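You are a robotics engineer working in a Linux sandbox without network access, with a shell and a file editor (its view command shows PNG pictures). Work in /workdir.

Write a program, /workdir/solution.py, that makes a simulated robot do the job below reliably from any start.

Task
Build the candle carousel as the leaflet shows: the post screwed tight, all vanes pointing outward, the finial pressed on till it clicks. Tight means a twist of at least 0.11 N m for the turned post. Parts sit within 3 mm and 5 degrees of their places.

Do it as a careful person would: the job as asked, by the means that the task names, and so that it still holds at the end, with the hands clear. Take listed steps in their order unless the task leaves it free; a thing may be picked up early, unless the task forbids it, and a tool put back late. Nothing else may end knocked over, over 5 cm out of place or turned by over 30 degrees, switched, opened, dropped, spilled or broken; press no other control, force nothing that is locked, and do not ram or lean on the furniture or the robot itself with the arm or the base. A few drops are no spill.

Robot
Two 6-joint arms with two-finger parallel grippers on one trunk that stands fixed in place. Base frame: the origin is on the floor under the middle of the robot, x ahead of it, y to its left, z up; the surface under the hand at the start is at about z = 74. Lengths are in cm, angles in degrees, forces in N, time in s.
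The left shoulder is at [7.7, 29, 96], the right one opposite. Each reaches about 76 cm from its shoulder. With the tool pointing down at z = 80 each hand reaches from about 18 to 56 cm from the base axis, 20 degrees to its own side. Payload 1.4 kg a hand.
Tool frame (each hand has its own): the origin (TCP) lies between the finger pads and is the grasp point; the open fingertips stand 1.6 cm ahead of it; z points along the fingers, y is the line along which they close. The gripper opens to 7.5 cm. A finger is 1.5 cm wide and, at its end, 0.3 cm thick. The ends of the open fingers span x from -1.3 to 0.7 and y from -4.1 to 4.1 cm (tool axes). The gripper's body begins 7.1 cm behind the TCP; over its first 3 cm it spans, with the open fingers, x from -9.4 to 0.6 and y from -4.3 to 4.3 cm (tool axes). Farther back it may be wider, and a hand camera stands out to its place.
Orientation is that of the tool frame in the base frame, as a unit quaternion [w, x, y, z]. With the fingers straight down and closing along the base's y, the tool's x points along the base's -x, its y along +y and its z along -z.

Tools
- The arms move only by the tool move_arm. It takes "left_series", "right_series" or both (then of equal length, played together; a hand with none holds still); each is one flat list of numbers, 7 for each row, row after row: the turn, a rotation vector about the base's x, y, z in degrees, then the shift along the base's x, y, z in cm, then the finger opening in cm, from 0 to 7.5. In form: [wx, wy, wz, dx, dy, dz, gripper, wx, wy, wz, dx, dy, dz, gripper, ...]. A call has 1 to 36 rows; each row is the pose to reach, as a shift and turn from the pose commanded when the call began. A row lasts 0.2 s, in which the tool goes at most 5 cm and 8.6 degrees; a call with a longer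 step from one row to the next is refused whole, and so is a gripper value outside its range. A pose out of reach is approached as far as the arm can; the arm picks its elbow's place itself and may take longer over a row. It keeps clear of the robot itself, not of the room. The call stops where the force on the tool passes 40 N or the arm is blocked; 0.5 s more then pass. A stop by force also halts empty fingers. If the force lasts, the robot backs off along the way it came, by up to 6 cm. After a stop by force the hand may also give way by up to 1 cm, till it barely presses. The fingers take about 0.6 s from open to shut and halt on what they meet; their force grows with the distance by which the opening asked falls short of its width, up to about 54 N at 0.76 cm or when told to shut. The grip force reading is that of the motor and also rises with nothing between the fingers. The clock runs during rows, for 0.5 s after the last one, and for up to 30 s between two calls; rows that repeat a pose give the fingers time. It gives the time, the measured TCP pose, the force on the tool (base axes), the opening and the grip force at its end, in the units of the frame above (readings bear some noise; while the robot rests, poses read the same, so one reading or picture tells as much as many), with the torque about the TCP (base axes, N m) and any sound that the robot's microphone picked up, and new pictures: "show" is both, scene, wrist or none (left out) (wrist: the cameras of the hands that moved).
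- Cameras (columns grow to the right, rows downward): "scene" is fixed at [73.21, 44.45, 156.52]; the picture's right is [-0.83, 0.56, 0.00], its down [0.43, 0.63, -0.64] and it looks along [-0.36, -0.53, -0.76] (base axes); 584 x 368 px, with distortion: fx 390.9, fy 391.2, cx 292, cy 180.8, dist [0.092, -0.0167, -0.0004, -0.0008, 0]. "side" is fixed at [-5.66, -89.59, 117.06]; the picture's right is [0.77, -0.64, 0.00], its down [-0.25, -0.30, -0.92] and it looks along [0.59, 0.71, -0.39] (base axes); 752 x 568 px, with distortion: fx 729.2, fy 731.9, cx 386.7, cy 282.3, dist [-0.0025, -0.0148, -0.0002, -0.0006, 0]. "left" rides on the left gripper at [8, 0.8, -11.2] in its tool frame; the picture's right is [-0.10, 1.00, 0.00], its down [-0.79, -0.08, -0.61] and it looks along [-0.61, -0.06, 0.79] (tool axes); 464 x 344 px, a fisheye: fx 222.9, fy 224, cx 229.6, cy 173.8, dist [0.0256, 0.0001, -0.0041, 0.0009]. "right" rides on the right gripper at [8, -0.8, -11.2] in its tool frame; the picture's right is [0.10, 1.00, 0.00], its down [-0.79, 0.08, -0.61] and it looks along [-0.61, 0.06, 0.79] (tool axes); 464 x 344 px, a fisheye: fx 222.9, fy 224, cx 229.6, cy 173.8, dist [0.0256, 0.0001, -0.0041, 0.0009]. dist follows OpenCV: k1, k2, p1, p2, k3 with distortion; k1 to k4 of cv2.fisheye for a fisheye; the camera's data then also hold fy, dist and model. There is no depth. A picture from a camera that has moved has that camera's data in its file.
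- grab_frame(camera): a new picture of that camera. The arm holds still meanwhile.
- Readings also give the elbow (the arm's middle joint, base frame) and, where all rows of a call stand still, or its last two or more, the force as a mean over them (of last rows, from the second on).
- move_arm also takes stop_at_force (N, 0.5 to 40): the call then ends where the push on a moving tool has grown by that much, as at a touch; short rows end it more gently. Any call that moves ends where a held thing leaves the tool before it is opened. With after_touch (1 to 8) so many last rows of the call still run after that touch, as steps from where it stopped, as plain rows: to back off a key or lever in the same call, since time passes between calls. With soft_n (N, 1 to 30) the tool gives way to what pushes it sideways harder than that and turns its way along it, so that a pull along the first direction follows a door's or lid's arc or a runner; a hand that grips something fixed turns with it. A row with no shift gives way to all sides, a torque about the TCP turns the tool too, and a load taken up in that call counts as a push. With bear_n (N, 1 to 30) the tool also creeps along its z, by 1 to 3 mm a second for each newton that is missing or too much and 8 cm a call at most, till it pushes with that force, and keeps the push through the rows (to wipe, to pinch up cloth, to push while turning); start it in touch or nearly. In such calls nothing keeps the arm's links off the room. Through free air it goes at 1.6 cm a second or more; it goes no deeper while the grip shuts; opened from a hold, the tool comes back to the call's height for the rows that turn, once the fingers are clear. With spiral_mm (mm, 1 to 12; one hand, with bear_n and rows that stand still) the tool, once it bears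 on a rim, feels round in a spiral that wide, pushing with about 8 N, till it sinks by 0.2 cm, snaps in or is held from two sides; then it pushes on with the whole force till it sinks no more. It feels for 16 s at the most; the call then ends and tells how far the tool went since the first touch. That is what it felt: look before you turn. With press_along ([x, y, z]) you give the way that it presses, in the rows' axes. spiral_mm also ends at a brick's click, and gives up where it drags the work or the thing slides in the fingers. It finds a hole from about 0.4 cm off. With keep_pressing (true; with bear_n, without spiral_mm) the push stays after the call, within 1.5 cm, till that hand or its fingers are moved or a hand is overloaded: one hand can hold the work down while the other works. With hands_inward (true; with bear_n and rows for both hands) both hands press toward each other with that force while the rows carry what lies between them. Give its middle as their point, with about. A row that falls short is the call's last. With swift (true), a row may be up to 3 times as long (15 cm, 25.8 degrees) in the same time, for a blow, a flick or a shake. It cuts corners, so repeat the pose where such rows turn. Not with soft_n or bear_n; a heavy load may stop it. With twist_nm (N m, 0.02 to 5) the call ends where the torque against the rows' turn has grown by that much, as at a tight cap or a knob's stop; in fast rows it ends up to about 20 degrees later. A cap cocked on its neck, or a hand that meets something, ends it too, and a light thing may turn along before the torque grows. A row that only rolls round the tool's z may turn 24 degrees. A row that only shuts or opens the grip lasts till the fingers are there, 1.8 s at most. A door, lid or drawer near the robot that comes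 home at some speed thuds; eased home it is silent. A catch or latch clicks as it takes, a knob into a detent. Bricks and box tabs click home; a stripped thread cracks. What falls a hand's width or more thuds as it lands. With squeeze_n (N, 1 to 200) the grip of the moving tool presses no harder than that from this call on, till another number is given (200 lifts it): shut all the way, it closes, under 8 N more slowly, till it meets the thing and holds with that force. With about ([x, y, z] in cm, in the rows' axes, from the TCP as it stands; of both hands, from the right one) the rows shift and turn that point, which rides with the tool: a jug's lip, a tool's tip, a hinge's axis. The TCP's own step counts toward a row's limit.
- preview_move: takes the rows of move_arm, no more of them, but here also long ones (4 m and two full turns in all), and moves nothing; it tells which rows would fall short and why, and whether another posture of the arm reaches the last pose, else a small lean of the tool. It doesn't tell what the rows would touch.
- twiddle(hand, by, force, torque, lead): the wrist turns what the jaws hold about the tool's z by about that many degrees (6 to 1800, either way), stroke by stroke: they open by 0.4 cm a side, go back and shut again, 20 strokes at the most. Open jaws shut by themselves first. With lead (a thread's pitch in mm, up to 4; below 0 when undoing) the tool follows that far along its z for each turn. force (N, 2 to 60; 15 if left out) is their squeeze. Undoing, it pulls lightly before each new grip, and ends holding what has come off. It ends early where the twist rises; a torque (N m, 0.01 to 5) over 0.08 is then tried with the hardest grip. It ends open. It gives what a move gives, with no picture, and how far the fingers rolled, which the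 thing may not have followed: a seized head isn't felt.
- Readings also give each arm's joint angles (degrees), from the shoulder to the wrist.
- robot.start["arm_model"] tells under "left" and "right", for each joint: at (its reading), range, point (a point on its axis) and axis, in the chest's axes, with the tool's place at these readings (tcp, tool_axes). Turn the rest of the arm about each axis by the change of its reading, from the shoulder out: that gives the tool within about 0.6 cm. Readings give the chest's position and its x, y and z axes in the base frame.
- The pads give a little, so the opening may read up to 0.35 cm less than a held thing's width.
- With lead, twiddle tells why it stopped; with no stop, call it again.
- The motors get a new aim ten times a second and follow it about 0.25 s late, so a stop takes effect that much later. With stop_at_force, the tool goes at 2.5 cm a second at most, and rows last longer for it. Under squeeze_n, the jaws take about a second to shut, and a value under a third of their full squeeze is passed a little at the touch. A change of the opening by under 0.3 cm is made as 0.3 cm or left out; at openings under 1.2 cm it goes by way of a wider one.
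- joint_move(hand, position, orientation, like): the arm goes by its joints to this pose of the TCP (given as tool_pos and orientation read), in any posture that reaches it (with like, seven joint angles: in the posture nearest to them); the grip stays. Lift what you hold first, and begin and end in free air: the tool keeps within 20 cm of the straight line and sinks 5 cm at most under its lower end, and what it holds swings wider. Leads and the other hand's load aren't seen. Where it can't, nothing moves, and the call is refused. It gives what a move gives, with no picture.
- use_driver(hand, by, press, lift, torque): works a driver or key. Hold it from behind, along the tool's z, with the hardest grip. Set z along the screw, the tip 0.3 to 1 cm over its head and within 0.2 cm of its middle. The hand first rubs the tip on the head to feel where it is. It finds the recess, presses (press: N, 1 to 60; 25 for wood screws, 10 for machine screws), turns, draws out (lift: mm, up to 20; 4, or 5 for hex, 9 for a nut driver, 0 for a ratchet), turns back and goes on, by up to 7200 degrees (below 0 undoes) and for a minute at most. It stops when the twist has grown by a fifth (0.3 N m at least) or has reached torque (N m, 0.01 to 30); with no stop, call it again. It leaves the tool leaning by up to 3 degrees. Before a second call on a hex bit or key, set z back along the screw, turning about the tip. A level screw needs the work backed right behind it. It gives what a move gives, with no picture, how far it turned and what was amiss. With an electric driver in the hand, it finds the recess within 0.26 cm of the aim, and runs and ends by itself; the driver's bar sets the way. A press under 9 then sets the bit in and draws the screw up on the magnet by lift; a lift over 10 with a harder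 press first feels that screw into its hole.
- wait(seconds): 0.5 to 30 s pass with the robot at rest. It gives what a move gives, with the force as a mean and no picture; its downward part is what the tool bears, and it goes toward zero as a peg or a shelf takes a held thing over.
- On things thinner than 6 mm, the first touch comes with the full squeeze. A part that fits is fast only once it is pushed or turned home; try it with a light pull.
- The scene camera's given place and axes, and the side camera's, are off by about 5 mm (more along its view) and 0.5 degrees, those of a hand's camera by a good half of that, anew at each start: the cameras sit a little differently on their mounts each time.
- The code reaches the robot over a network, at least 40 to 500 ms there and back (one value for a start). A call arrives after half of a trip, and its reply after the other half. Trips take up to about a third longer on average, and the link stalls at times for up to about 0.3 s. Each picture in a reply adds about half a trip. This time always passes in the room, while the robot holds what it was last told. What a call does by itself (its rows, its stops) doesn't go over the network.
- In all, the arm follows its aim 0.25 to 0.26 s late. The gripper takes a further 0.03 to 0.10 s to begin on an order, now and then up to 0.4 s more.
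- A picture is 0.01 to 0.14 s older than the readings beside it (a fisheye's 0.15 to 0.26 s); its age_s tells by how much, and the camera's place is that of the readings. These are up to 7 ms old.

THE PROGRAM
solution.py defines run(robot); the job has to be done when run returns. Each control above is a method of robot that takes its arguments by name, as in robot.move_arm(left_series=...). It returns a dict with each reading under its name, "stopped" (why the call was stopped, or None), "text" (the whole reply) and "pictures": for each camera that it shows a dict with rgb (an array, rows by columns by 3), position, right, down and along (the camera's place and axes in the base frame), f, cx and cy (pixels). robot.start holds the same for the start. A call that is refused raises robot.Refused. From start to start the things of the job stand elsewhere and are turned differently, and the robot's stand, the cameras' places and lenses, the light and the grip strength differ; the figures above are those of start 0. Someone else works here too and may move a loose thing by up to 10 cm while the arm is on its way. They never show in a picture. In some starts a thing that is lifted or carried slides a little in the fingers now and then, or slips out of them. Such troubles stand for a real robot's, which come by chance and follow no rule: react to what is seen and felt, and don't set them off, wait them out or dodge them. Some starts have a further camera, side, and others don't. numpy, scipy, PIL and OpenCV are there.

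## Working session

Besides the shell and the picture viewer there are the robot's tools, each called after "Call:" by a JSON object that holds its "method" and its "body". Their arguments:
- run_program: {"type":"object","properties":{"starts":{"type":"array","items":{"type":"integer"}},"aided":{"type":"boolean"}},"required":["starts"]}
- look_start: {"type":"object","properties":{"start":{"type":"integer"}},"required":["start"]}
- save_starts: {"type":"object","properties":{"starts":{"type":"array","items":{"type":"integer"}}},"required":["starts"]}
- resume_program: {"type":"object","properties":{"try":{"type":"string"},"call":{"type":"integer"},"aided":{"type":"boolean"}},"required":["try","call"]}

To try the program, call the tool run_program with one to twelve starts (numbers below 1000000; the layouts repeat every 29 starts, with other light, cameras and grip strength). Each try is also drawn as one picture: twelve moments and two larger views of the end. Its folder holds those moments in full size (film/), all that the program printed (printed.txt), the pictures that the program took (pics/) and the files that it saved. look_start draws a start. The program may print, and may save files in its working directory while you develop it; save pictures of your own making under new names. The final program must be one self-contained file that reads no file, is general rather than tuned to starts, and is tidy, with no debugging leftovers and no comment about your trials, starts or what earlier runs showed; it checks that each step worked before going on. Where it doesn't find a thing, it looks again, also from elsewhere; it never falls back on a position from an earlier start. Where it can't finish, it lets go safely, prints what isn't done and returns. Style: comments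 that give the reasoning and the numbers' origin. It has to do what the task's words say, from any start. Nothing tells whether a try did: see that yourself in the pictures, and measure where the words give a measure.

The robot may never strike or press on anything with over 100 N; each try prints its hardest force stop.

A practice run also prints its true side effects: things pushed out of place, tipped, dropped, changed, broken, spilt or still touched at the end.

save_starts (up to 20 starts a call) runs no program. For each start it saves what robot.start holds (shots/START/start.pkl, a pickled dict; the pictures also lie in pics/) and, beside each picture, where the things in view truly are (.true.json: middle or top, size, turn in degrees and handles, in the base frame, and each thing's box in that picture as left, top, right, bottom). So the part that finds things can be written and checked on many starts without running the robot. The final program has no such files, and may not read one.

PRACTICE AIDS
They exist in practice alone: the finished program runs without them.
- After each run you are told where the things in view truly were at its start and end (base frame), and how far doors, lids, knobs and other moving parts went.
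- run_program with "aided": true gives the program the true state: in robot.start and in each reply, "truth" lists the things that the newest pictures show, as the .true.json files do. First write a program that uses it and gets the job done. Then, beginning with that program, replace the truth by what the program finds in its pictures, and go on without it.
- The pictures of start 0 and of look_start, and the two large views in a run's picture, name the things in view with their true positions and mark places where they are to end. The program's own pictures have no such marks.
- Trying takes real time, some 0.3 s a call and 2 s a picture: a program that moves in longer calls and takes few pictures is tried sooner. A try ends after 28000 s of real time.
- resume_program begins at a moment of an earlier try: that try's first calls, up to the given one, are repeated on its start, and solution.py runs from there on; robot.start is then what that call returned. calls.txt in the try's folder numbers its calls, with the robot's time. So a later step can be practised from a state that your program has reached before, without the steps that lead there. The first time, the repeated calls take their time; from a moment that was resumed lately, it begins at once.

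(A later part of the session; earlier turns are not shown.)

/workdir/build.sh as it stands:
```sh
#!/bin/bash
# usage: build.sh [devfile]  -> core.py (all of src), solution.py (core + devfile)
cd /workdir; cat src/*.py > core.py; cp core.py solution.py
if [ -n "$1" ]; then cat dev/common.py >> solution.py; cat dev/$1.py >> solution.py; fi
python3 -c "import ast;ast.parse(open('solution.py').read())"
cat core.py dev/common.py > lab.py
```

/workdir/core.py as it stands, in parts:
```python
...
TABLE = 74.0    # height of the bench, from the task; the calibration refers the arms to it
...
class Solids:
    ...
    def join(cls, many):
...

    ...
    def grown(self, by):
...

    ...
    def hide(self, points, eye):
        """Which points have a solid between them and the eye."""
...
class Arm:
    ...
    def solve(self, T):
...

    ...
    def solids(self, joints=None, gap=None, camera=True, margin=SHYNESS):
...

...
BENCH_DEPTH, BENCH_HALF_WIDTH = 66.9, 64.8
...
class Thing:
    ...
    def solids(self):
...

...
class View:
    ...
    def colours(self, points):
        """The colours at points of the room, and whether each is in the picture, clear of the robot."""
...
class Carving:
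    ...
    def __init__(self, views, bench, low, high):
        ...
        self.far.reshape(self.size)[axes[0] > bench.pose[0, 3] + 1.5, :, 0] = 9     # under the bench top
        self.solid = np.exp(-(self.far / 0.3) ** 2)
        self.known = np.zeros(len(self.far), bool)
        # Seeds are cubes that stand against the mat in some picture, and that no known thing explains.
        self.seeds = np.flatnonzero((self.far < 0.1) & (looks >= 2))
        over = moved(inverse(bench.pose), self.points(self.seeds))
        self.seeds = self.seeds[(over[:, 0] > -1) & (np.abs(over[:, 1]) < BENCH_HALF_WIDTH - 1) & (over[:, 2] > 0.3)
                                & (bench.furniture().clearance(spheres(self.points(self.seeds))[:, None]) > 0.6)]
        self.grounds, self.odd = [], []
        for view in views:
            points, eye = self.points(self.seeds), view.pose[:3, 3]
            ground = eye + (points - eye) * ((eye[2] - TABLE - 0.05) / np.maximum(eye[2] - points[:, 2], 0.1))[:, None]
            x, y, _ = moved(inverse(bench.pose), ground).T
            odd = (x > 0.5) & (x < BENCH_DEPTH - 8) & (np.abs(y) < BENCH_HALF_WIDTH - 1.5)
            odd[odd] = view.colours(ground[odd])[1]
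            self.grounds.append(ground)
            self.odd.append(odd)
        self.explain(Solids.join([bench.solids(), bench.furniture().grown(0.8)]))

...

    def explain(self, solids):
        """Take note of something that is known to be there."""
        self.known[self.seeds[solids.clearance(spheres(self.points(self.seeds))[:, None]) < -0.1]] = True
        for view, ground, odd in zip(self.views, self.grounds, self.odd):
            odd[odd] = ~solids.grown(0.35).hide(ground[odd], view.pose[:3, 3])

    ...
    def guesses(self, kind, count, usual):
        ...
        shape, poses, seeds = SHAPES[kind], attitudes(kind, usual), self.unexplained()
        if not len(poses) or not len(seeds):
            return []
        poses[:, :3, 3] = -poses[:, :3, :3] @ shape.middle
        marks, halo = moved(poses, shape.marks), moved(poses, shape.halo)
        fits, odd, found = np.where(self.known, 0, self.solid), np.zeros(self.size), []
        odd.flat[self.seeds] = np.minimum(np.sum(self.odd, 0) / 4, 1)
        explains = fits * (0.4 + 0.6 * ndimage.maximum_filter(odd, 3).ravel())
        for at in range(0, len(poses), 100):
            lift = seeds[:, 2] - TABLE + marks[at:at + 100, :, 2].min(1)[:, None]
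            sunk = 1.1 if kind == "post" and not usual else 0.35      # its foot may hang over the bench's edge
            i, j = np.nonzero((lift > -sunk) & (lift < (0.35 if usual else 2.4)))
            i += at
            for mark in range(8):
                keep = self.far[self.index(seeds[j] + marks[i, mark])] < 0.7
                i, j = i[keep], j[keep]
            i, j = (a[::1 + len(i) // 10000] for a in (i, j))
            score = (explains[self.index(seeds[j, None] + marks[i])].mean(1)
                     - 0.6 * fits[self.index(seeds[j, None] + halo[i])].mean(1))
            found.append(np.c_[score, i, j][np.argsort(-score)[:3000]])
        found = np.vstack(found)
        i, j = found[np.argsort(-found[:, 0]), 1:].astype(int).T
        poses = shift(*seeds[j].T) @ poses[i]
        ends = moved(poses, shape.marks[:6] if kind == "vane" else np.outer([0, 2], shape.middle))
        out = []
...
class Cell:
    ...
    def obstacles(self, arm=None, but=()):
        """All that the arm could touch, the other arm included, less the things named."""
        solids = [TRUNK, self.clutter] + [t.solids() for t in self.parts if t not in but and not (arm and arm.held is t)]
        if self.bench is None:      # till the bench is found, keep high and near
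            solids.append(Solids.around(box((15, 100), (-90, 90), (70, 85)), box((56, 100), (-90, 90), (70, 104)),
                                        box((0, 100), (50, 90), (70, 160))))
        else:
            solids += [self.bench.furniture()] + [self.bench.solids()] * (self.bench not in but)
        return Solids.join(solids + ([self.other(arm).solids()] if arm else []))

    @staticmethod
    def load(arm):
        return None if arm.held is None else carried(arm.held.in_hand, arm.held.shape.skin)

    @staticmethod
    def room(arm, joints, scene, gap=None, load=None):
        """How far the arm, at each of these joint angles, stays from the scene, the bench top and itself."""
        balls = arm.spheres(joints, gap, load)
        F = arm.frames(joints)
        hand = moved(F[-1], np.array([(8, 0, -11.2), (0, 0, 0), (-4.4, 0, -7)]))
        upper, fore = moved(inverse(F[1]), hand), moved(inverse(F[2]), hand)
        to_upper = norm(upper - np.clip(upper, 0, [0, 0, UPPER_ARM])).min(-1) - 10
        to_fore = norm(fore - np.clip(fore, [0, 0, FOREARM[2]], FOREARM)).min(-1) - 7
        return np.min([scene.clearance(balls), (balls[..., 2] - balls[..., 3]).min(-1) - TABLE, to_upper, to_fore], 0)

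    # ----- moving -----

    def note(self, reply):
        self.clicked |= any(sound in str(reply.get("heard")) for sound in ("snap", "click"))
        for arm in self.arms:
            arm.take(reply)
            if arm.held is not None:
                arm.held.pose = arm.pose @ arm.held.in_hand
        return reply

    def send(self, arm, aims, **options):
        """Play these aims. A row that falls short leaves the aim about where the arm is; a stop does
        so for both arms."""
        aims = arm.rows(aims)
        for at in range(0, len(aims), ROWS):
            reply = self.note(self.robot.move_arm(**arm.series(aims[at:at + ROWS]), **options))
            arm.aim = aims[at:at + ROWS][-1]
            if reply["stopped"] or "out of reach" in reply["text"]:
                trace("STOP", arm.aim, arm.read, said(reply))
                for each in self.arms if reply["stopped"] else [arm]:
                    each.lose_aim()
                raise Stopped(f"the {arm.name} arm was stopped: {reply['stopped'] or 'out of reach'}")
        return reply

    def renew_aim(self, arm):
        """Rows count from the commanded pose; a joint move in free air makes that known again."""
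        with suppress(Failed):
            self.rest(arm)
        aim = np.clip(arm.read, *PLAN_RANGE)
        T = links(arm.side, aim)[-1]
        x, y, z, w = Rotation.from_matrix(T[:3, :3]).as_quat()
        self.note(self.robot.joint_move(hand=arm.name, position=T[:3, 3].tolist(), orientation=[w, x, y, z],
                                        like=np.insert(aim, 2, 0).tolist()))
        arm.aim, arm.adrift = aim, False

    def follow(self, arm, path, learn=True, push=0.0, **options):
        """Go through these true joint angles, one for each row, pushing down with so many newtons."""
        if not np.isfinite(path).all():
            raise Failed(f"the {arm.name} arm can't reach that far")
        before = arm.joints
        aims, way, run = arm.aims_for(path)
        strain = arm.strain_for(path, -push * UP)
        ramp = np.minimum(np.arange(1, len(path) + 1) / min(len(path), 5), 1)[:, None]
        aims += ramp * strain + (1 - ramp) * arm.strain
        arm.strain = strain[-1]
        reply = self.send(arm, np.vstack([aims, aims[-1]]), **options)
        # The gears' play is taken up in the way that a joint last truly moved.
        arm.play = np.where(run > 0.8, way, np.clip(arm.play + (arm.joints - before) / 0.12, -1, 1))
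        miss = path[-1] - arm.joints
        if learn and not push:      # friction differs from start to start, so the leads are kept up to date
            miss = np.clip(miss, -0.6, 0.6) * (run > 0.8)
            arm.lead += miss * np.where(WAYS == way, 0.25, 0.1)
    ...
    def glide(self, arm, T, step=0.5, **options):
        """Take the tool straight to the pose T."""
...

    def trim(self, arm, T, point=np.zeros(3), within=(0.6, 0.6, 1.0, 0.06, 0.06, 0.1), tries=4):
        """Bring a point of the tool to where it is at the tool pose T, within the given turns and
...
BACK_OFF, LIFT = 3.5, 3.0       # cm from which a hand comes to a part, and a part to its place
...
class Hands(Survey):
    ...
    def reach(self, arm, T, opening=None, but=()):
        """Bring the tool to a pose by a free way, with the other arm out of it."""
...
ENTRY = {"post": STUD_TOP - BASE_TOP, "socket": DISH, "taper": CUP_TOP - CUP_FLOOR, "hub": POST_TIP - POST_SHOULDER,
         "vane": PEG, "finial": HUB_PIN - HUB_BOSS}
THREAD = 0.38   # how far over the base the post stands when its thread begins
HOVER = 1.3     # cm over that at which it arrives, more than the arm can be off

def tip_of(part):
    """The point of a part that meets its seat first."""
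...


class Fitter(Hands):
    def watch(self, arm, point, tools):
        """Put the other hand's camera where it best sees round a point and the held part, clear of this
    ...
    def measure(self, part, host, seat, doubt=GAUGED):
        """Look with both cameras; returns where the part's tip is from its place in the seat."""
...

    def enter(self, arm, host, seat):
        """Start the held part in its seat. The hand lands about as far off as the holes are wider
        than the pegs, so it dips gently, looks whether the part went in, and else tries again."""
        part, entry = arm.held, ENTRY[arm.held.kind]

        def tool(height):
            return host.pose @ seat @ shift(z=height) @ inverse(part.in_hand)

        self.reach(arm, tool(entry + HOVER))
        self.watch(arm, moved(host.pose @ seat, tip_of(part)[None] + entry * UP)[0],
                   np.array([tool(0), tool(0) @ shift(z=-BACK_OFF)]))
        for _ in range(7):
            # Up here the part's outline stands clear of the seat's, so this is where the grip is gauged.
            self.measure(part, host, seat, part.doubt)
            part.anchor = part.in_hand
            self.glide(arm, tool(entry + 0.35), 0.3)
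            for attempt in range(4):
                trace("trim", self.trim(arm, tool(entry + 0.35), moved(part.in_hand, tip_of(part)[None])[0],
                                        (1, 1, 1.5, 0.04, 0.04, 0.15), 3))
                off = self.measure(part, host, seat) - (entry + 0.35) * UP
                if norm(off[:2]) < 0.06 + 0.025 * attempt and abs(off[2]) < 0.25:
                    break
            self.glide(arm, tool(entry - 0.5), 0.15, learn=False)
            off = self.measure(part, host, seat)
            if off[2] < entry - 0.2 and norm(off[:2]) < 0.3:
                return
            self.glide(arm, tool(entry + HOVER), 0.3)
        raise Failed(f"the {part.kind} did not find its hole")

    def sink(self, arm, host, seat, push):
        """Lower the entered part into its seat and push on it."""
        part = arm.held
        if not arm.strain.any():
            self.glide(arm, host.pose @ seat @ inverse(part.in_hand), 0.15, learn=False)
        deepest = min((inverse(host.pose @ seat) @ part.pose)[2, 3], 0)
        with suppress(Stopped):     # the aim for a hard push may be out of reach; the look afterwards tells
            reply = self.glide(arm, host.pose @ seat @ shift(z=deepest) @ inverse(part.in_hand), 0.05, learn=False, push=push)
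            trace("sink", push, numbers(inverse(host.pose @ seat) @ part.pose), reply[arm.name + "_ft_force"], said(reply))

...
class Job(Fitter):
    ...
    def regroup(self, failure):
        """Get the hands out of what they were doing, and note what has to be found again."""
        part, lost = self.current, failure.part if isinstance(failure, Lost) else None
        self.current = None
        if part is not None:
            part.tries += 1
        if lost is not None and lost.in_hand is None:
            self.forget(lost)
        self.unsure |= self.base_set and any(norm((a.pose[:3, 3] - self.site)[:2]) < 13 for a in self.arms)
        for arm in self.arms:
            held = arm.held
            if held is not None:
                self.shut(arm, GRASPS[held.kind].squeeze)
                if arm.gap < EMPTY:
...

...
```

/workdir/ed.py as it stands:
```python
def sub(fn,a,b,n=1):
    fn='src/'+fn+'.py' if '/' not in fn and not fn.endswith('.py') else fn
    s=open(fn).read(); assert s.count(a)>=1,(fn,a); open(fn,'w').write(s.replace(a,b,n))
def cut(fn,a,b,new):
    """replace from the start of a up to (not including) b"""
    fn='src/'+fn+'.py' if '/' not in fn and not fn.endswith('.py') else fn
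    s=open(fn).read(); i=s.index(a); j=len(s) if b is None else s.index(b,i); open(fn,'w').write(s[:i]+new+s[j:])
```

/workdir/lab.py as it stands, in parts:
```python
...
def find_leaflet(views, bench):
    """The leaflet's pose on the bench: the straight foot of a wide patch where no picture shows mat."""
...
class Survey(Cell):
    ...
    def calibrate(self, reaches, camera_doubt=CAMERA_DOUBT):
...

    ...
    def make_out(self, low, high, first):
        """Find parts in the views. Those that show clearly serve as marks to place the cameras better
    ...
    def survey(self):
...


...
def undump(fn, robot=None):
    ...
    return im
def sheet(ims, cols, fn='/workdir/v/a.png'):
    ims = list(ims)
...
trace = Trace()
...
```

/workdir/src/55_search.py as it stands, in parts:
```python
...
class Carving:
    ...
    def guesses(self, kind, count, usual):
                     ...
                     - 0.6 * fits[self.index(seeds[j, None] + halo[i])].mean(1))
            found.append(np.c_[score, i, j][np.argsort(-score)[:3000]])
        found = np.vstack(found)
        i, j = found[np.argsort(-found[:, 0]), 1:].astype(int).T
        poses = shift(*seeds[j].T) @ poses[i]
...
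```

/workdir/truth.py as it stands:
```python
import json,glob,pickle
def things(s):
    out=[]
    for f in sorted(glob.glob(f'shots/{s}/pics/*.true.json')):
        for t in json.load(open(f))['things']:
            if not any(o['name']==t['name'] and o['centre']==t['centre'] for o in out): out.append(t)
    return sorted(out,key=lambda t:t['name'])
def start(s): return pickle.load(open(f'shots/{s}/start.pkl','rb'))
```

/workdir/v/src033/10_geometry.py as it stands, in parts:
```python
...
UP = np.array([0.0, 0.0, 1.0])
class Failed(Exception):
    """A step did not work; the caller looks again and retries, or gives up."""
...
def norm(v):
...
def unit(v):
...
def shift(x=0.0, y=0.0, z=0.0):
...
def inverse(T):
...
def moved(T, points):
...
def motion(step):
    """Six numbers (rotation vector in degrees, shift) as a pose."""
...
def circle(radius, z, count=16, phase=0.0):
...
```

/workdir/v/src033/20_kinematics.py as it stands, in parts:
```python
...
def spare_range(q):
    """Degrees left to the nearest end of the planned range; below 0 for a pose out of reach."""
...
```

```bash
cd /workdir
cat > /tmp/e.py <<'E'
import sys; sys.path.insert(0,'/workdir')
from ed import *
cut('85_fit', '    def enter(self, arm, host, seat):', '    def sink(self', '''    @staticmethod
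    def over(part, host, seat, height, lean=np.zeros(3), along=0.0):
        """The tool's pose with the part so high over its seat, leaning one way (a level vector, in
        degrees) and shifted that way by so much."""
        place = host.pose @ seat
        foot, tilt = shift(*place[:3, 3]), motion(np.r_[np.cross(UP, lean), 0, 0, 0])
        return shift(*(height * UP + along * unit(lean))) @ foot @ tilt @ inverse(foot) @ place @ inverse(part.in_hand)

    def line_up(self, arm, host, seat, tool, within):
        """Bring the held part's tip to within so many cm of where tool() would have it."""
        part = arm.held
        self.glide(arm, tool(), 0.3)
        for attempt in range(4):
            tip = moved(part.in_hand, tip_of(part)[None])
            trace("trim", self.trim(arm, tool(), tip[0], (1, 1, 1.5, 0.7 * within, 0.7 * within, 0.15), 3))
            self.measure(part, host, seat)
            off = moved(part.pose, tip_of(part)[None])[0] - moved(tool(), moved(part.in_hand, tip_of(part)[None]))[0]
            if norm(off[:2]) < within + 0.025 * attempt and abs(off[2]) < 0.25:
                return

    def lean_for(self, arm, host, seat):
        """The way in which the arm can best slant the held part over its hole; none if it can't."""
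        part, leans = arm.held, circle(SLANT.get(arm.held.kind, 0), 0, 12)
        joints = arm.solve(np.array([self.over(part, host, seat, ENTRY[part.kind] - 0.3, lean, DRAG) for lean in leans]))
        ease = np.minimum(spare_range(joints) / 8, 1.5)
        if (ease > 0).any():
            ease[ease > 0] *= self.room(arm, joints[ease > 0], self.obstacles(but=[part])).clip(0, 1.5)
        return leans[np.argmax(ease)] * (ease.max() > 0.02)

    def enter(self, arm, host, seat):
        """Start the held part in its seat, look whether it went in, and else try again.

        The hand lands up to 0.1 cm off, more than a round peg has to spare in its hole. So the peg
        comes down slanted and a little short, which traps its low edge in the hole; drawn on under a
        light push, it is led home by the rim. The other parts have room enough to go straight in."""
        part, entry = arm.held, ENTRY[arm.held.kind]
        tool, lean = partial(self.over, part, host, seat), self.lean_for(arm, host, seat)
        self.reach(arm, tool(entry + HOVER))
        self.watch(arm, moved(host.pose @ seat, tip_of(part)[None] + entry * UP)[0],
                   np.array([tool(0), tool(0) @ shift(z=-BACK_OFF), tool(entry, lean, DRAG)]))
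        for _ in range(4 if lean.any() else 7):
            # Up here the part's outline stands clear of the seat's, so this is where the grip is gauged.
            self.measure(part, host, seat, part.doubt)
            part.anchor = part.in_hand
            if lean.any():
                self.line_up(arm, host, seat, partial(tool, entry + 0.5, lean, -0.35), 0.16)
                for pose in (tool(entry - 0.1, lean, -0.35), tool(entry - 0.3, lean, DRAG), tool(entry - 0.5)):
                    self.glide(arm, pose, 0.15, learn=False, push=2)
            else:
                self.line_up(arm, host, seat, partial(tool, entry + 0.35), 0.06)
                self.glide(arm, tool(entry - 0.5), 0.15, learn=False)
            off = self.measure(part, host, seat)
            trace("dip", part.kind, lean.any(), off[2] < entry - 0.2 and norm(off[:2]) < 0.3)
            if off[2] < entry - 0.2 and norm(off[:2]) < 0.3:
                return
            self.glide(arm, tool(entry + HOVER), 0.3)
        raise Failed(f"the {part.kind} did not find its hole")

''')
sub('85_fit', '''HOVER = 1.3 ''', '''SLANT = {"socket": 10, "taper": 7}      # degrees at which these pegs still go in by a centimetre
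DRAG = 0.45     # cm that a slanted peg is drawn past its hole's middle, as the soft arm trails
HOVER = 1.3 ''')
sub('90_job', '''        self.unsure |= self.base_set and''', '''        self.holes_known &= any(t.kind == "socket" and t.host for t in self.parts)
        self.unsure |= self.base_set and''')
E
python /tmp/e.py; sed -n 1,60p src/10_geometry.py; grep -n "def spare_range" -A8 src/20_kinematics.py; cat src/70_survey.py
```

```text
from contextlib import suppress
from itertools import product

import cv2
import numpy as np
from scipy import ndimage
from scipy.sparse.csgraph import dijkstra
from scipy.spatial import ConvexHull, KDTree
from scipy.spatial.distance import cdist
from scipy.spatial.transform import Rotation

TABLE = 74.0    # height of the bench, from the task; the calibration refers the arms to it
X, Y, Z = range(3)
UP = np.array([0.0, 0.0, 1.0])


class Failed(Exception):
    """A step did not work; the caller looks again and retries, or gives up."""


class Stopped(Failed):
    """The robot ended a move early."""


# ---------------------------------------------------------------------------------------------
# Poses: 4 x 4 matrices, in cm and degrees. Most helpers take whole stacks of them.
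# ---------------------------------------------------------------------------------------------

def norm(v):
    return np.sqrt((v * v).sum(-1))


def unit(v):
    v = np.asarray(v, float)
    return v / (norm(v)[..., None] + 1e-12)


def shift(x=0.0, y=0.0, z=0.0):
    T = np.zeros(np.broadcast(x, y, z).shape + (4, 4)) + np.eye(4)
    T[..., 0, 3], T[..., 1, 3], T[..., 2, 3] = x, y, z
    return T


def turn(axis, degrees):
    a = np.radians(degrees)
    T = np.zeros(np.shape(a) + (4, 4)) + np.eye(4)
    i, j = (axis + 1) % 3, (axis + 2) % 3
    T[..., i, i] = T[..., j, j] = np.cos(a)
    T[..., j, i], T[..., i, j] = np.sin(a), -np.sin(a)
    return T


def frame(x, z, origin):
    """The pose with this z axis, and its x axis as near to x as can be."""
    z = unit(z)
    y = unit(np.cross(z, x))
    T = shift(*np.moveaxis(origin + 0 * y, -1, 0))
    T[..., :3, 0], T[..., :3, 1], T[..., :3, 2] = np.cross(y, z), y, z
    return T

66:def spare_range(q):
67-    """Degrees left to the nearest end of the planned range; below 0 for a pose out of reach."""
68-    return np.nan_to_num(np.minimum(q - PLAN_RANGE[0], PLAN_RANGE[1] - q).min(-1), nan=-99.0)
69-
70-
71-def read_pose(reply, name):
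72-    w, x, y, z = reply[name + "_orientation"]
73-    T = shift(*reply[name + "_tool_pos"])
74-    T[:3, :3] = Rotation.from_quat([x, y, z, w]).as_matrix()


# ---------------------------------------------------------------------------------------------
# The survey: find the bench, calibrate the arms on it, then find the parts.
# ---------------------------------------------------------------------------------------------

def find_bench(views):
    """The bench's pose to a cm or two, from its racks against the mat, in uncalibrated pictures."""
    xs, ys = np.arange(5, 80, 0.5), np.arange(-80, 80, 0.5)
    px, py = np.meshgrid(np.arange(-3, 26, 0.5), np.arange(-48, 48, 0.5), indexing="ij")
    outside = np.min([np.maximum(np.abs(px - T[0, 3]) - half_x, np.abs(py - T[1, 3]) - half_y)
                      for T, half_x, half_y, _ in RACKS], 0)
    wood, mat = (outside < 0) | (px < -1), ((outside > 1) & (outside < 4)) | ((px > 1.5) & (px < 4))
    pattern = (wood / wood.sum() - mat / mat.sum()).astype(np.float32)
    total = 0
    for view in views:
        rgb, seen = view.colours(box(xs, ys, (TABLE + 1,)))
        plan = (seen * np.where(is_mat(rgb), -1, 1)).reshape(len(xs), len(ys)).astype(np.float32)
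        total = total + cv2.dilate(cv2.matchTemplate(plan, pattern, cv2.TM_CCORR), np.ones((5, 5)))
    i, j = np.unravel_index(np.argmax(cv2.GaussianBlur(total, (0, 0), 2)), total.shape)
    return shift(xs[i] - px[0, 0], ys[j] - py[0, 0], TABLE)


def find_leaflet(views, bench):
    """The leaflet's pose on the bench: the straight foot of a wide patch where no picture shows mat."""
    low, step = np.array([15, -75]), 0.5
    xs, ys = np.arange(low[0], 75, step), np.arange(low[1], 75, step)
    looks = [view.colours(moved(bench.pose, box(xs, ys, (0,)))) for view in views]
    mat = np.minimum(sum(seen & is_mat(rgb) for rgb, seen in looks) / 2, 1).reshape(len(xs), len(ys))
    along, ends = np.linspace(-19, 19, 13), np.array([-1, 1])
    inside = np.vstack([box((0.5, 2), along, (0,)), box((1, 2.5, 4), (LEAFLET_HALF_WIDTH - 0.8) * ends, (0,))])
    outside = np.vstack([box((-0.5, -2), along, (0,)), box((1, 2.5, 4), (LEAFLET_HALF_WIDTH + 0.8) * ends, (0,))])
    best = (-np.inf, None)
    for yaw in range(-25, 26):
        poses = shift(*grid(np.arange(32, 52, step), np.arange(-40, 40, step))) @ turn(Z, yaw)
        cells = np.rint((moved(poses, np.vstack([inside, outside]))[..., :2] - low) / step).astype(int)
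        score = mat[cells[..., 0], cells[..., 1]] @ np.repeat([-1, 1], len(inside))
        best = max(best, (score.max(), poses[np.argmax(score)]), key=lambda pair: pair[0])
    return best[1]


def swing_onto(view, bench):
    """Turn an uncalibrated camera, by up to 8 degrees each way, till the racks' outline has mat outside it."""
    P, uv, normal, outer = view.outline(bench, bench.solids())
    if outer.sum() < 20:
        return
    P, normal = P[outer], normal[outer]
    # The bench's front edge is the one outline that has its mat on the inside.
    sign = np.where(moved(inverse(bench.pose) @ view.pose, P)[:, 0] < 1, -1, 1)
    across = 4 * unit(view.slopes(P, normal)) * (sign * norm(P) / view.focal[0])[:, None]
    mat = cv2.GaussianBlur(is_mat(view.image.astype(np.float32)).astype(np.float32), (0, 0), 2)
    turns = np.stack(grid(np.arange(-7, 7.1), np.arange(-7, 7.1), np.arange(-8, 8.1, 2), 0, 0, 0), -1)
    sides = []
    for side in (P + across, P - across):
        uv = view.project(moved(motion(-turns), side[::2])).astype(np.float32)
        sides.append(cv2.remap(mat, uv[..., 0], uv[..., 1], cv2.INTER_NEAREST, borderMode=cv2.BORDER_REPLICATE))
    view.slip = turns[np.argmax((sides[0] - sides[1]).mean(1) - 0.001 * (turns ** 2).sum(1))]
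    view.place()


class Survey(Cell):
    last_seen = None    # where to begin the search for a part that is missing

    def calibrate(self, reaches, camera_doubt=CAMERA_DOUBT):
        doubts = {self.bench: np.array([1e-3, 1e-3, 0.5, 3, 3, 1e-3])}
        doubts.update({t: t.doubt for t in self.parts})
        adjust(self.views, doubts, self.things(), reaches, beliefs=self.beliefs, camera_doubt=camera_doubt)

    def sweep(self, points, known, count, distance):
        for _ in range(count):
            for arm in self.arms:
                arm.fix = np.eye(4)
                if arm.held is None and self.viewpoint(arm, points, known, distance):
                    self.views.append(self.snap(arm))

    def lock_on(self):
        """Find the bench and calibrate both arms on its racks."""
        for arm in self.arms:
            self.rest(arm)
        self.views = []
        points = box(np.arange(30, 56, 6), np.arange(-54, 55, 6), (TABLE,))
        known = np.zeros((len(points), 3, 3))
        for _ in range(3):
            self.bench = None
            self.sweep(points, known, 4, (24, 32))
            self.beliefs = {arm: seat_from_fingers([v for v in self.views if v.arm is arm]) for arm in self.arms}
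            for view in self.views:
                view.arm.errors, view.slip = self.beliefs[view.arm][0].copy(), np.zeros(6)
                view.place()
            self.bench = Bench("bench", find_bench(self.views))
            for view in self.views:
                swing_onto(view, self.bench)
            for turn_doubt, reach in ((3, 8), (1.5, 6), (0.8, 5), (0.4, 4)):
                self.calibrate([reach] * 2, CAMERA_DOUBT * turn_doubt / CAMERA_DOUBT[0])
            for view in self.views:     # one that locked on wrongly starts afresh from the common fit
                view.slip = np.zeros(6)
            self.calibrate([8, 5, 3, 2])
            shares = [support([v for v in self.views if v.arm is arm], self.bench, self.bench.solids())[0] for arm in self.arms]
            if min(shares) > 0.45:
                self.bench.leaflet = find_leaflet(self.views, self.bench)
                return
        self.bench = None
        raise Failed("the bench with its racks was not found")

    def bench_points(self, spacing, z=1.0):
        """Points over the bench that an arm can reach."""
        points = moved(self.bench.pose, box(np.arange(0, 58, spacing), np.arange(-63, 64, spacing), (z,)))
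        near = cdist(points[:, :2], [(6, 30), (6, -30)]).min(1) < 76
        return points[near & (self.bench.furniture().clearance(spheres(points)[:, None]) > 0)]

    def missing(self):
        return [kind for kind, count in COUNTS.items() if sum(t.kind == kind for t in self.parts) < count]

    def search(self, centre=None, radius=14):
        """Look for the missing parts round a place, or all over the bench."""
        low, high = self.bench.pose[:2, 3] + (-9, -BENCH_HALF_WIDTH), self.bench.pose[:2, 3] + (55, BENCH_HALF_WIDTH)
        points = self.bench_points(6 if centre is None else 3)
        if centre is not None:
            low, high = np.maximum(low, centre[:2] - radius - 6), np.minimum(high, centre[:2] + radius + 6)
            points = points[np.argsort(norm(points[:, :2] - centre[:2]))[:int(radius ** 2 / 3)]]
        # Till they are found, the whole layer that they may fill is kept clear of.
        height = 8.5 if "taper" in self.missing() else 5.5
        if "base" in self.missing():
            height = max([height] + [t.middle[2] + t.shape.size - t.line()[-1].pose[2, 3] for t in self.parts if t.host])
        self.clutter = Solids.around(box(*zip(low, high), (TABLE, TABLE + height)))
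        known, first = np.zeros((len(points), 3, 3)), not self.parts
        if first:
            known = self.in_sight(np.array([view.pose for view in self.views]), points).sum(0)
        else:
            self.views = []
        try:
            self.sweep(points, known, (7 if centre is None else 4), np.add((12, 22), max(height, 4 + 4 * (centre is None))))
        finally:
            self.clutter = Solids.around()
        return self.make_out(low, high, first)

    def make_out(self, low, high, first):
        """Find parts in the views. Those that show clearly serve as marks to place the cameras better
        for the rest. Returns places that are worth a closer look."""
        hints = []
        for least in (0.58, 0.54, 0.48):
            if first:
                self.calibrate([8, 5, 3, 2])
            for view in self.views * (not first):
                adjust([view], {}, self.things(), [5, 3, 2], self.things())
            if not self.missing():
                break
            found, hints = find_parts(self.views, self.bench, [t for t in self.parts if t.in_hand is None], low, high, least)
            for thing, seat in product(found, self.bench.pose @ TAPER_RACK_SEATS):
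                if thing.kind == "taper" and thing.tilt < 6 and norm(thing.middle - seat[:3, 3] - thing.shape.middle) < 0.6:
                    thing.pose = thing.anchor = seat    # the rack tells its place better than the pictures do
            self.parts += found
            trace("found", len(found), [(t.kind, np.round(t.middle, 1), round(t.tilt)) for t in found[:3]], "missing", self.missing(), np.round(hints[:3]).tolist())
        return hints

    def recover(self, centre=None):
        """Find whatever is missing: near where it was, then anywhere, then where something seemed to be."""
        places = [] if centre is None else [centre]
        for _ in range(6):
            if not self.missing():
                return
            if places:
                centre = places.pop(0)
                places = [place for place in places if norm(place - centre) > 8]
                self.search(centre)
            else:
                places = self.search()[:4]
        if self.missing():
            raise Failed("not found: " + ", ".join(self.missing()))

    def survey(self):
        self.parts = []
        self.lock_on()
        hints = self.search()
        self.last_seen = hints[0] if hints else None
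```

```bash
cd /workdir && sed -i 's/^from itertools import product/from functools import partial\nfrom itertools import product/' src/10_geometry.py && ./build.sh full && cat t10.py; ls runs/*/survey.pkl | tr '\n' ' '; tail -3 runs/033_start11/trace.txt 2>/dev/null| cut -c1-200; ls runs/033_start11; cat runs/033_start11/printed.txt | tail -5; tail -3 runs/033_start11/calls.txt
```

```text
from lab import *
import truth,glob
def kind_of(n): return 'base' if 'base' in n else 'hub' if 'hub' in n else 'taper' if 'taper' in n else 'socket' if 'socket' in n else 'vane' if 'vane' in n else None
def compare(c,s):
    th=truth.things(s%29); out=[]; off=None
    tp=[t for t in c.parts if t.kind=='taper']
    off=np.mean([t['centre'] for t in th if 'taper' in t['name']],0)[:2]-c.bench.pose[:2,3]-(19.8,28.8)
    for t in c.parts:
        cand=[o for o in th if kind_of(o['name'])==t.kind]
        txt=f"{t.kind[:3]}{getattr(t,'share',0):.2f}"
        if cand:
            o=min(cand,key=lambda o:norm(np.array(o['centre'][:2])-off-t.middle[:2])); d=norm(np.array(o['centre'][:2])-off-t.middle[:2])
            if d>1.3 or abs(o['tilt']-t.tilt)>5: txt+=f"!d{d:.1f}t{t.tilt:.0f}/{o['tilt']}"
        else: txt+=f"t{t.tilt:.0f}"
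        if '!' in txt or t.kind=='post' or getattr(t,'share',0)<.58: out.append(txt)
    for o in th:
        if not any(t.kind==kind_of(o['name']) and norm(np.array(o['centre'][:2])-off-t.middle[:2])<1.6 for t in c.parts): out.append('MISSING '+o['name']+str(o['centre']))
    return ' '.join(out)
if __name__=='__main__':
  for s in map(int,sys.argv[1:]):
    c=undump(sorted(glob.glob(f'runs/*_start{s}/survey.pkl'))[-1]); t0=time.time(); b=c.bench.pose[:2,3]
    c.parts=[]; c.bench.leaflet=find_leaflet(c.views[:8],c.bench)
    for v in c.views: v.slip=np.zeros(6)
    c.calibrate([8,5,3,2])
    import lab; lab.trace.__class__.__call__=lambda *a:None
    h=c.make_out(b+(-9,-64),b+(55,64),True)
    print(s,len(c.parts),'t',round(time.time()-t0),compare(c,s),np.round(h[:3]).tolist() if c.missing() else '',flush=True)
    dump(c,f'v/det{s}.pkl')
runs/010_start0/survey.pkl runs/011_start0/survey.pkl runs/012_start0/survey.pkl runs/012_start1/survey.pkl runs/013_start0/survey.pkl runs/013_start1/survey.pkl runs/013_start3/survey.pkl runs/013_start4/survey.pkl runs/013_start5/survey.pkl runs/013_start8/survey.pkl runs/014_start0/survey.pkl runs/014_start1/survey.pkl runs/032_start10/survey.pkl runs/032_start11/survey.pkl runs/032_start12/survey.pkl runs/032_start13/survey.pkl runs/032_start14/survey.pkl runs/032_start15/survey.pkl runs/032_start16/survey.pkl runs/032_start17/survey.pkl runs/032_start2/survey.pkl runs/032_start6/survey.pkl runs/032_start7/survey.pkl runs/032_start9/survey.pkl calls.txt
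film
film.png
pics
printed.txt
solution.py
44 112.8 s grab_frame
45 117.3 s move_arm
46 117.4 s grab_frame
```

```bash
cd /workdir && cat > tt.py <<'E'
from lab import *
import resource, glob, tracemalloc
print('import MB', resource.getrusage(0).ru_maxrss/1024)
s=11
c=undump(sorted(glob.glob(f'runs/*_start{s}/survey.pkl'))[-1]); t0=time.time(); b=c.bench.pose[:2,3]
print('load MB', resource.getrusage(0).ru_maxrss/1024, len(c.views))
c.parts=[]; c.bench.leaflet=find_leaflet(c.views[:8],c.bench)
print('leaflet MB', resource.getrusage(0).ru_maxrss/1024)
for v in c.views: v.slip=np.zeros(6)
c.calibrate([8,5,3,2])
print('calib MB', resource.getrusage(0).ru_maxrss/1024)
import lab
for name in ('__init__','guesses','explain'):
    def wrap(f,name=name):
        def g(*a,**k):
            m=resource.getrusage(0).ru_maxrss/1024; r=f(*a,**k); m2=resource.getrusage(0).ru_maxrss/1024
            if m2>m+5: print(name,a[1:2] if name=='guesses' else '',m,m2)
            return r
        return g
    setattr(Carving,name,wrap(getattr(Carving,name)))
h=c.make_out(b+(-9,-64),b+(55,64),True)
print('done MB', resource.getrusage(0).ru_maxrss/1024, time.time()-t0)
E
OMP_NUM_THREADS=1 python tt.py | cut -c1-160; free -m; nproc
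```

```text
import MB 92.40625
load MB 98.0234375 22
leaflet MB 232.32421875
calib MB 232.32421875
explain  453.765625 654.9140625
__init__  232.32421875 654.9140625
found 16 [('base', ([56.2, -7.8, 75.5]), 0), ('hub', ([ 60.6, -29.3,  76.4]), 0), ('taper', ([49.8,  7. , 78. ]), 0)] missing ['vane'] [[70.0, -54.0, 75.0], [70
explain  654.9140625 708.109375
__init__  654.9140625 708.109375
found 2 [('vane', ([ 51.9, -64.8,  75.3]), 83), ('vane', ([ 70.1, -54.4,  75.1]), 80)] missing [] []
done MB 708.109375 43.26204514503479
               total        used        free      shared  buff/cache   available
Mem:            3984         350        3477          13         401        3634
Swap:              0           0           0
2
```

```bash
cd /workdir && sed -n 112,198p src/10_geometry.py
```

```text
# ---------------------------------------------------------------------------------------------

class Solids:
    SIDES = 18      # enough for a 16-sided drum with its two ends

    def __init__(self, planes, balls):
        self.planes, self.balls = planes, balls     # n.p <= d for each plane; bounding spheres

    @classmethod
    def around(cls, *clouds):
        """One convex hull for each cloud of corner points."""
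        planes, balls = np.zeros((len(clouds), cls.SIDES, 4)), np.zeros((len(clouds), 4))
        for k, cloud in enumerate(clouds):
            cloud = np.asarray(cloud, float)
            faces = ConvexHull(cloud).equations[:, :3]
            faces = faces[np.triu(faces @ faces.T > 0.9999, 1).sum(0) == 0]
            # Spare planes box the hull in, which keeps distances honest beyond sharp edges.
            normals = np.resize(np.vstack([faces, np.eye(3), -np.eye(3)]), (cls.SIDES, 3))
            planes[k] = np.c_[normals, (normals @ cloud.T).max(1)]
            middle = (cloud.min(0) + cloud.max(0)) / 2
            balls[k] = np.r_[middle, norm(cloud - middle).max()]
        return cls(planes, balls)

    @classmethod
    def join(cls, many):
        many = [cls.around()] + list(many)
        return cls(np.concatenate([s.planes for s in many]), np.concatenate([s.balls for s in many]))

    def at(self, T):
        normals = self.planes[..., :3] @ T[:3, :3].T
        planes = np.concatenate([normals, (self.planes[..., 3] + normals @ T[:3, 3])[..., None]], -1)
        return Solids(planes, np.c_[moved(T, self.balls[:, :3]), self.balls[:, 3]])

    def grown(self, by):
        return Solids(self.planes + [0, 0, 0, by], self.balls + [0, 0, 0, 2 * by])

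    def clearance(self, balls, reach=3.0):
        """Least distance, up to reach, for each set of spheres (..., n, 4)."""
        flat = balls.reshape(-1, 4)
        out = np.full(len(flat), float(reach))
        for at in range(0, len(flat), 4000):
            part = flat[at:at + 4000]
            to_ball = cdist(part[:, :3], self.balls[:, :3]) - self.balls[:, 3]
            i, j = np.nonzero(to_ball < part[:, 3:] + reach)
            planes = self.planes[j]
            to_faces = ((planes[..., :3] @ part[i, :3, None])[..., 0] - planes[..., 3]).max(1)
            np.minimum.at(out, at + i, np.maximum(to_faces, to_ball[i, j]) - part[i, 3])
        return out.reshape(balls.shape[:-1]).min(-1)

    def hide(self, points, eye):
        """Which points have a solid between them and the eye."""
        to_ball, to_point = self.balls[:, :3] - eye, points - eye
        along = unit(to_point) @ to_ball.T
        i, j = np.nonzero(((to_ball ** 2).sum(1) - np.maximum(along, 0) ** 2 < self.balls[:, 3] ** 2)
                          & (along - self.balls[:, 3] < norm(to_point)[:, None]))
        planes = self.planes[j]
        a = (planes[..., :3] @ points[i, :, None])[..., 0] - planes[..., 3] + 0.03
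        b = (self.planes[..., :3] @ eye - self.planes[..., 3] + 0.03)[j]
        cut = a / np.where(a == b, 1e-9, a - b)
        enters = np.where(a > 0, np.where(b > 0, 2, cut), 0).max(1)
        leaves = np.where((a <= 0) & (b > 0), cut, 1).min(1)
        out = np.zeros(len(points), bool)
        out[i[enters < leaves]] = True
        return out


def box(xs, ys, zs):
    return np.stack(grid(xs, ys, zs), -1).astype(float)


def circle(radius, z, count=16, phase=0.0):
    a = (np.arange(count) + phase) * 2 * np.pi / count
    return np.c_[radius * np.cos(a), radius * np.sin(a), np.full(count, z)]


def drum(radius, z0, z1):
    return np.vstack([circle(radius, z0), circle(radius, z1)])


def spheres(points, radius=0.0):
    points = np.asarray(points, float)
    return np.c_[points, np.full(len(points), radius)]


def carried(T, balls):
    """Spheres moved by a pose or by a stack of poses."""
    points = moved(T, balls[..., :3])
```

```bash
cd /workdir && cat > /tmp/e.py <<'E'
import sys; sys.path.insert(0,'/workdir')
from ed import *
sub('10_geometry', '''        """Which points have a solid between them and the eye."""
''', '''        """Which points have a solid between them and the eye."""
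        if len(points) > 8000:      # in portions, to spare memory
            return np.concatenate([self.hide(half, eye) for half in np.array_split(points, 2)])
''')
cut('55_search', '        self.grounds, self.odd = [], []', '        self.explain(Solids.join([bench', '''        self.odd = []
        for view in views:
            ground = self.ground(self.seeds, view)
            x, y, _ = moved(inverse(bench.pose), ground).T
            odd = (x > 0.5) & (x < BENCH_DEPTH - 8) & (np.abs(y) < BENCH_HALF_WIDTH - 1.5)
            odd[odd] = view.colours(ground[odd])[1]
            self.odd.append(odd)
''')
sub('55_search', '''    def explain(self, solids):''', '''    def ground(self, index, view):
        """Where a view's rays through these cubes meet the bench top."""
        points, eye = self.points(index), view.pose[:3, 3]
        return eye + (points - eye) * ((eye[2] - TABLE - 0.05) / np.maximum(eye[2] - points[:, 2], 0.1))[:, None]

    def explain(self, solids):''')
sub('55_search', '''        for view, ground, odd in zip(self.views, self.grounds, self.odd):
            odd[odd] = ~solids.grown(0.35).hide(ground[odd], view.pose[:3, 3])''', '''        for view, odd in zip(self.views, self.odd):
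            odd[odd] = ~solids.grown(0.35).hide(self.ground(self.seeds[odd], view), view.pose[:3, 3])''')
E
python /tmp/e.py; ./build.sh full; OMP_NUM_THREADS=1 python tt.py | cut -c1-160
```

```text
import MB 92.66796875
load MB 98.2890625 22
leaflet MB 137.3046875
calib MB 137.3046875
explain  192.46484375 224.96484375
__init__  137.3046875 224.96484375
guesses ('post',) 224.96484375 271.8125
guesses ('socket',) 271.8125 285.81640625
guesses ('vane',) 285.81640625 532.5703125
found 16 [('base', ([56.2, -7.8, 75.5]), 0), ('hub', ([ 60.6, -29.3,  76.4]), 0), ('taper', ([49.8,  7. , 78. ]), 0)] missing ['vane'] [[70.0, -54.0, 75.0], [70
found 2 [('vane', ([ 51.9, -64.8,  75.3]), 83), ('vane', ([ 70.1, -54.4,  75.1]), 80)] missing [] []
done MB 532.5703125 41.1073842048645
```

```bash
cd /workdir && cat > /tmp/e.py <<'E'
import sys; sys.path.insert(0,'/workdir')
from ed import *
sub('55_search', '''        for at in range(0, len(poses), 100):
            lift = seeds[:, 2] - TABLE + marks[at:at + 100, :, 2].min(1)[:, None]''', '''        for at in range(0, len(poses), 25):
            lift = seeds[:, 2] - TABLE + marks[at:at + 25, :, 2].min(1)[:, None]''')
sub('55_search', 'len(i) // 10000]', 'len(i) // 3000]')
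sub('55_search', '[:3000])', '[:800])')
E
python /tmp/e.py; ./build.sh full; OMP_NUM_THREADS=1 python tt.py | cut -c1-160; (OMP_NUM_THREADS=1 python t10.py 10 11 12 13 14 15 16 17 > /tmp/o1 & OMP_NUM_THREADS=1 python t10.py 2 6 7 9 3 4 5 > /tmp/o2; wait); cat /tmp/o1 /tmp/o2
```

```text
import MB 92.85546875
load MB 98.359375 22
leaflet MB 137.453125
calib MB 137.453125
explain  192.9375 225.4375
__init__  137.453125 225.4375
guesses ('post',) 225.4375 236.33984375
guesses ('socket',) 236.33984375 269.34375
guesses ('vane',) 269.34375 1409.51171875
found 16 [('base', ([56.2, -7.8, 75.5]), 0), ('hub', ([ 60.6, -29.3,  76.4]), 0), ('taper', ([49.8,  7. , 78. ]), 0)] missing ['vane'] [[70.0, -54.0, 75.0], [71
found 2 [('vane', ([ 51.9, -64.8,  75.2]), 82), ('vane', ([ 70. , -54.4,  75.4]), 84)] missing [] []
done MB 1409.51171875 43.085444688797
10 18 t 37 pos0.71t95 
11 18 t 45 pos0.63t86 
2 18 t 44 pos0.60t89 van0.56 
6 18 t 14 pos0.68t94 
7 18 t 24 pos0.65t95 
9 18 t 13 pos0.67t95 
3 18 t 33 van0.59!d1.7t83/82 pos0.66t95 MISSING wooden vane[44.6, -57.9, 75.3] 
4 18 t 30 pos0.61t88 
5 18 t 21 pos0.66t95 Traceback (most recent call last):
  File "/tmp/e.py", line 7, in <module>
    sub('55_search', '[:3000])', '[:800])')
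    ~~~^^^^^^^^^^^^^^^^^^^^^^^^^^^^^^^^^^^^
  File "/workdir/ed.py", line 3, in sub
    s=open(fn).read(); assert s.count(a)>=1,(fn,a); open(fn,'w').write(s.replace(a,b,n))
                              ^^^^^^^^^^^^^
AssertionError: ('src/55_search.py', '[:3000])')
Traceback (most recent call last):
  File "/workdir/t10.py", line 21, in <module>
    c=undump(sorted(glob.glob(f'runs/*_start{s}/survey.pkl'))[-1]); t0=time.time(); b=c.bench.pose[:2,3]
                                                                                      ^^^^^^^^^^^^
AttributeError: 'NoneType' object has no attribute 'pose'
```

```bash
cd /workdir && grep -n "3000" src/55_search.py; cat > /tmp/e.py <<'E'
import sys; sys.path.insert(0,'/workdir')
from ed import *
sub('55_search', 'np.argsort(-score)[:3000]]', 'np.argsort(-score)[:1500]]')
sub('55_search', 'found[np.argsort(-found[:, 0]), 1:]', 'found[np.argsort(-found[:, 0])[:40000], 1:]')
E
python /tmp/e.py; ./build.sh full; OMP_NUM_THREADS=1 python tt.py | cut -c1-160; (OMP_NUM_THREADS=1 python t10.py 10 13 14 15 16 17 > /tmp/o1 & OMP_NUM_THREADS=1 python t10.py 2 6 7 9 3 4 5 8 > /tmp/o2; wait); cat /tmp/o1 /tmp/o2
```

```text
103:            i, j = (a[::1 + len(i) // 3000] for a in (i, j))
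106:            found.append(np.c_[score, i, j][np.argsort(-score)[:3000]])
import MB 92.65234375
load MB 98.2734375 22
leaflet MB 137.28515625
calib MB 137.28515625
explain  191.90625 221.2109375
__init__  137.28515625 221.2109375
guesses ('vane',) 221.2109375 263.2890625
found 16 [('base', ([56.2, -7.8, 75.5]), 0), ('hub', ([ 60.6, -29.3,  76.4]), 0), ('taper', ([49.8,  7. , 78. ]), 0)] missing ['vane'] [[70.0, -54.0, 75.0], [71
found 2 [('vane', ([ 51.9, -64.8,  75.2]), 82), ('vane', ([ 70. , -54.4,  75.4]), 84)] missing [] []
done MB 263.2890625 38.982178926467896
10 18 t 34 pos0.71t95 
13 18 t 50 pos0.65t95 soc0.58 van0.48 
2 18 t 39 pos0.60t89 van0.56 
6 18 t 14 pos0.68t94 
7 18 t 22 pos0.65t95 
9 18 t 13 pos0.67t95 
3 18 t 30 van0.59!d1.7t83/82 pos0.66t95 MISSING wooden vane[44.6, -57.9, 75.3] 
4 18 t 29 pos0.61t88 
5 18 t 19 pos0.66t95 
8 18 t 23 pos0.70t94 Traceback (most recent call last):
  File "/workdir/t10.py", line 21, in <module>
    c=undump(sorted(glob.glob(f'runs/*_start{s}/survey.pkl'))[-1]); t0=time.time(); b=c.bench.pose[:2,3]
                                                                                      ^^^^^^^^^^^^
AttributeError: 'NoneType' object has no attribute 'pose'
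```

```bash
cd /workdir && ./build.sh full && rm -rf v/src036 && cp -r src v/src036
```

```text
(no output)
```

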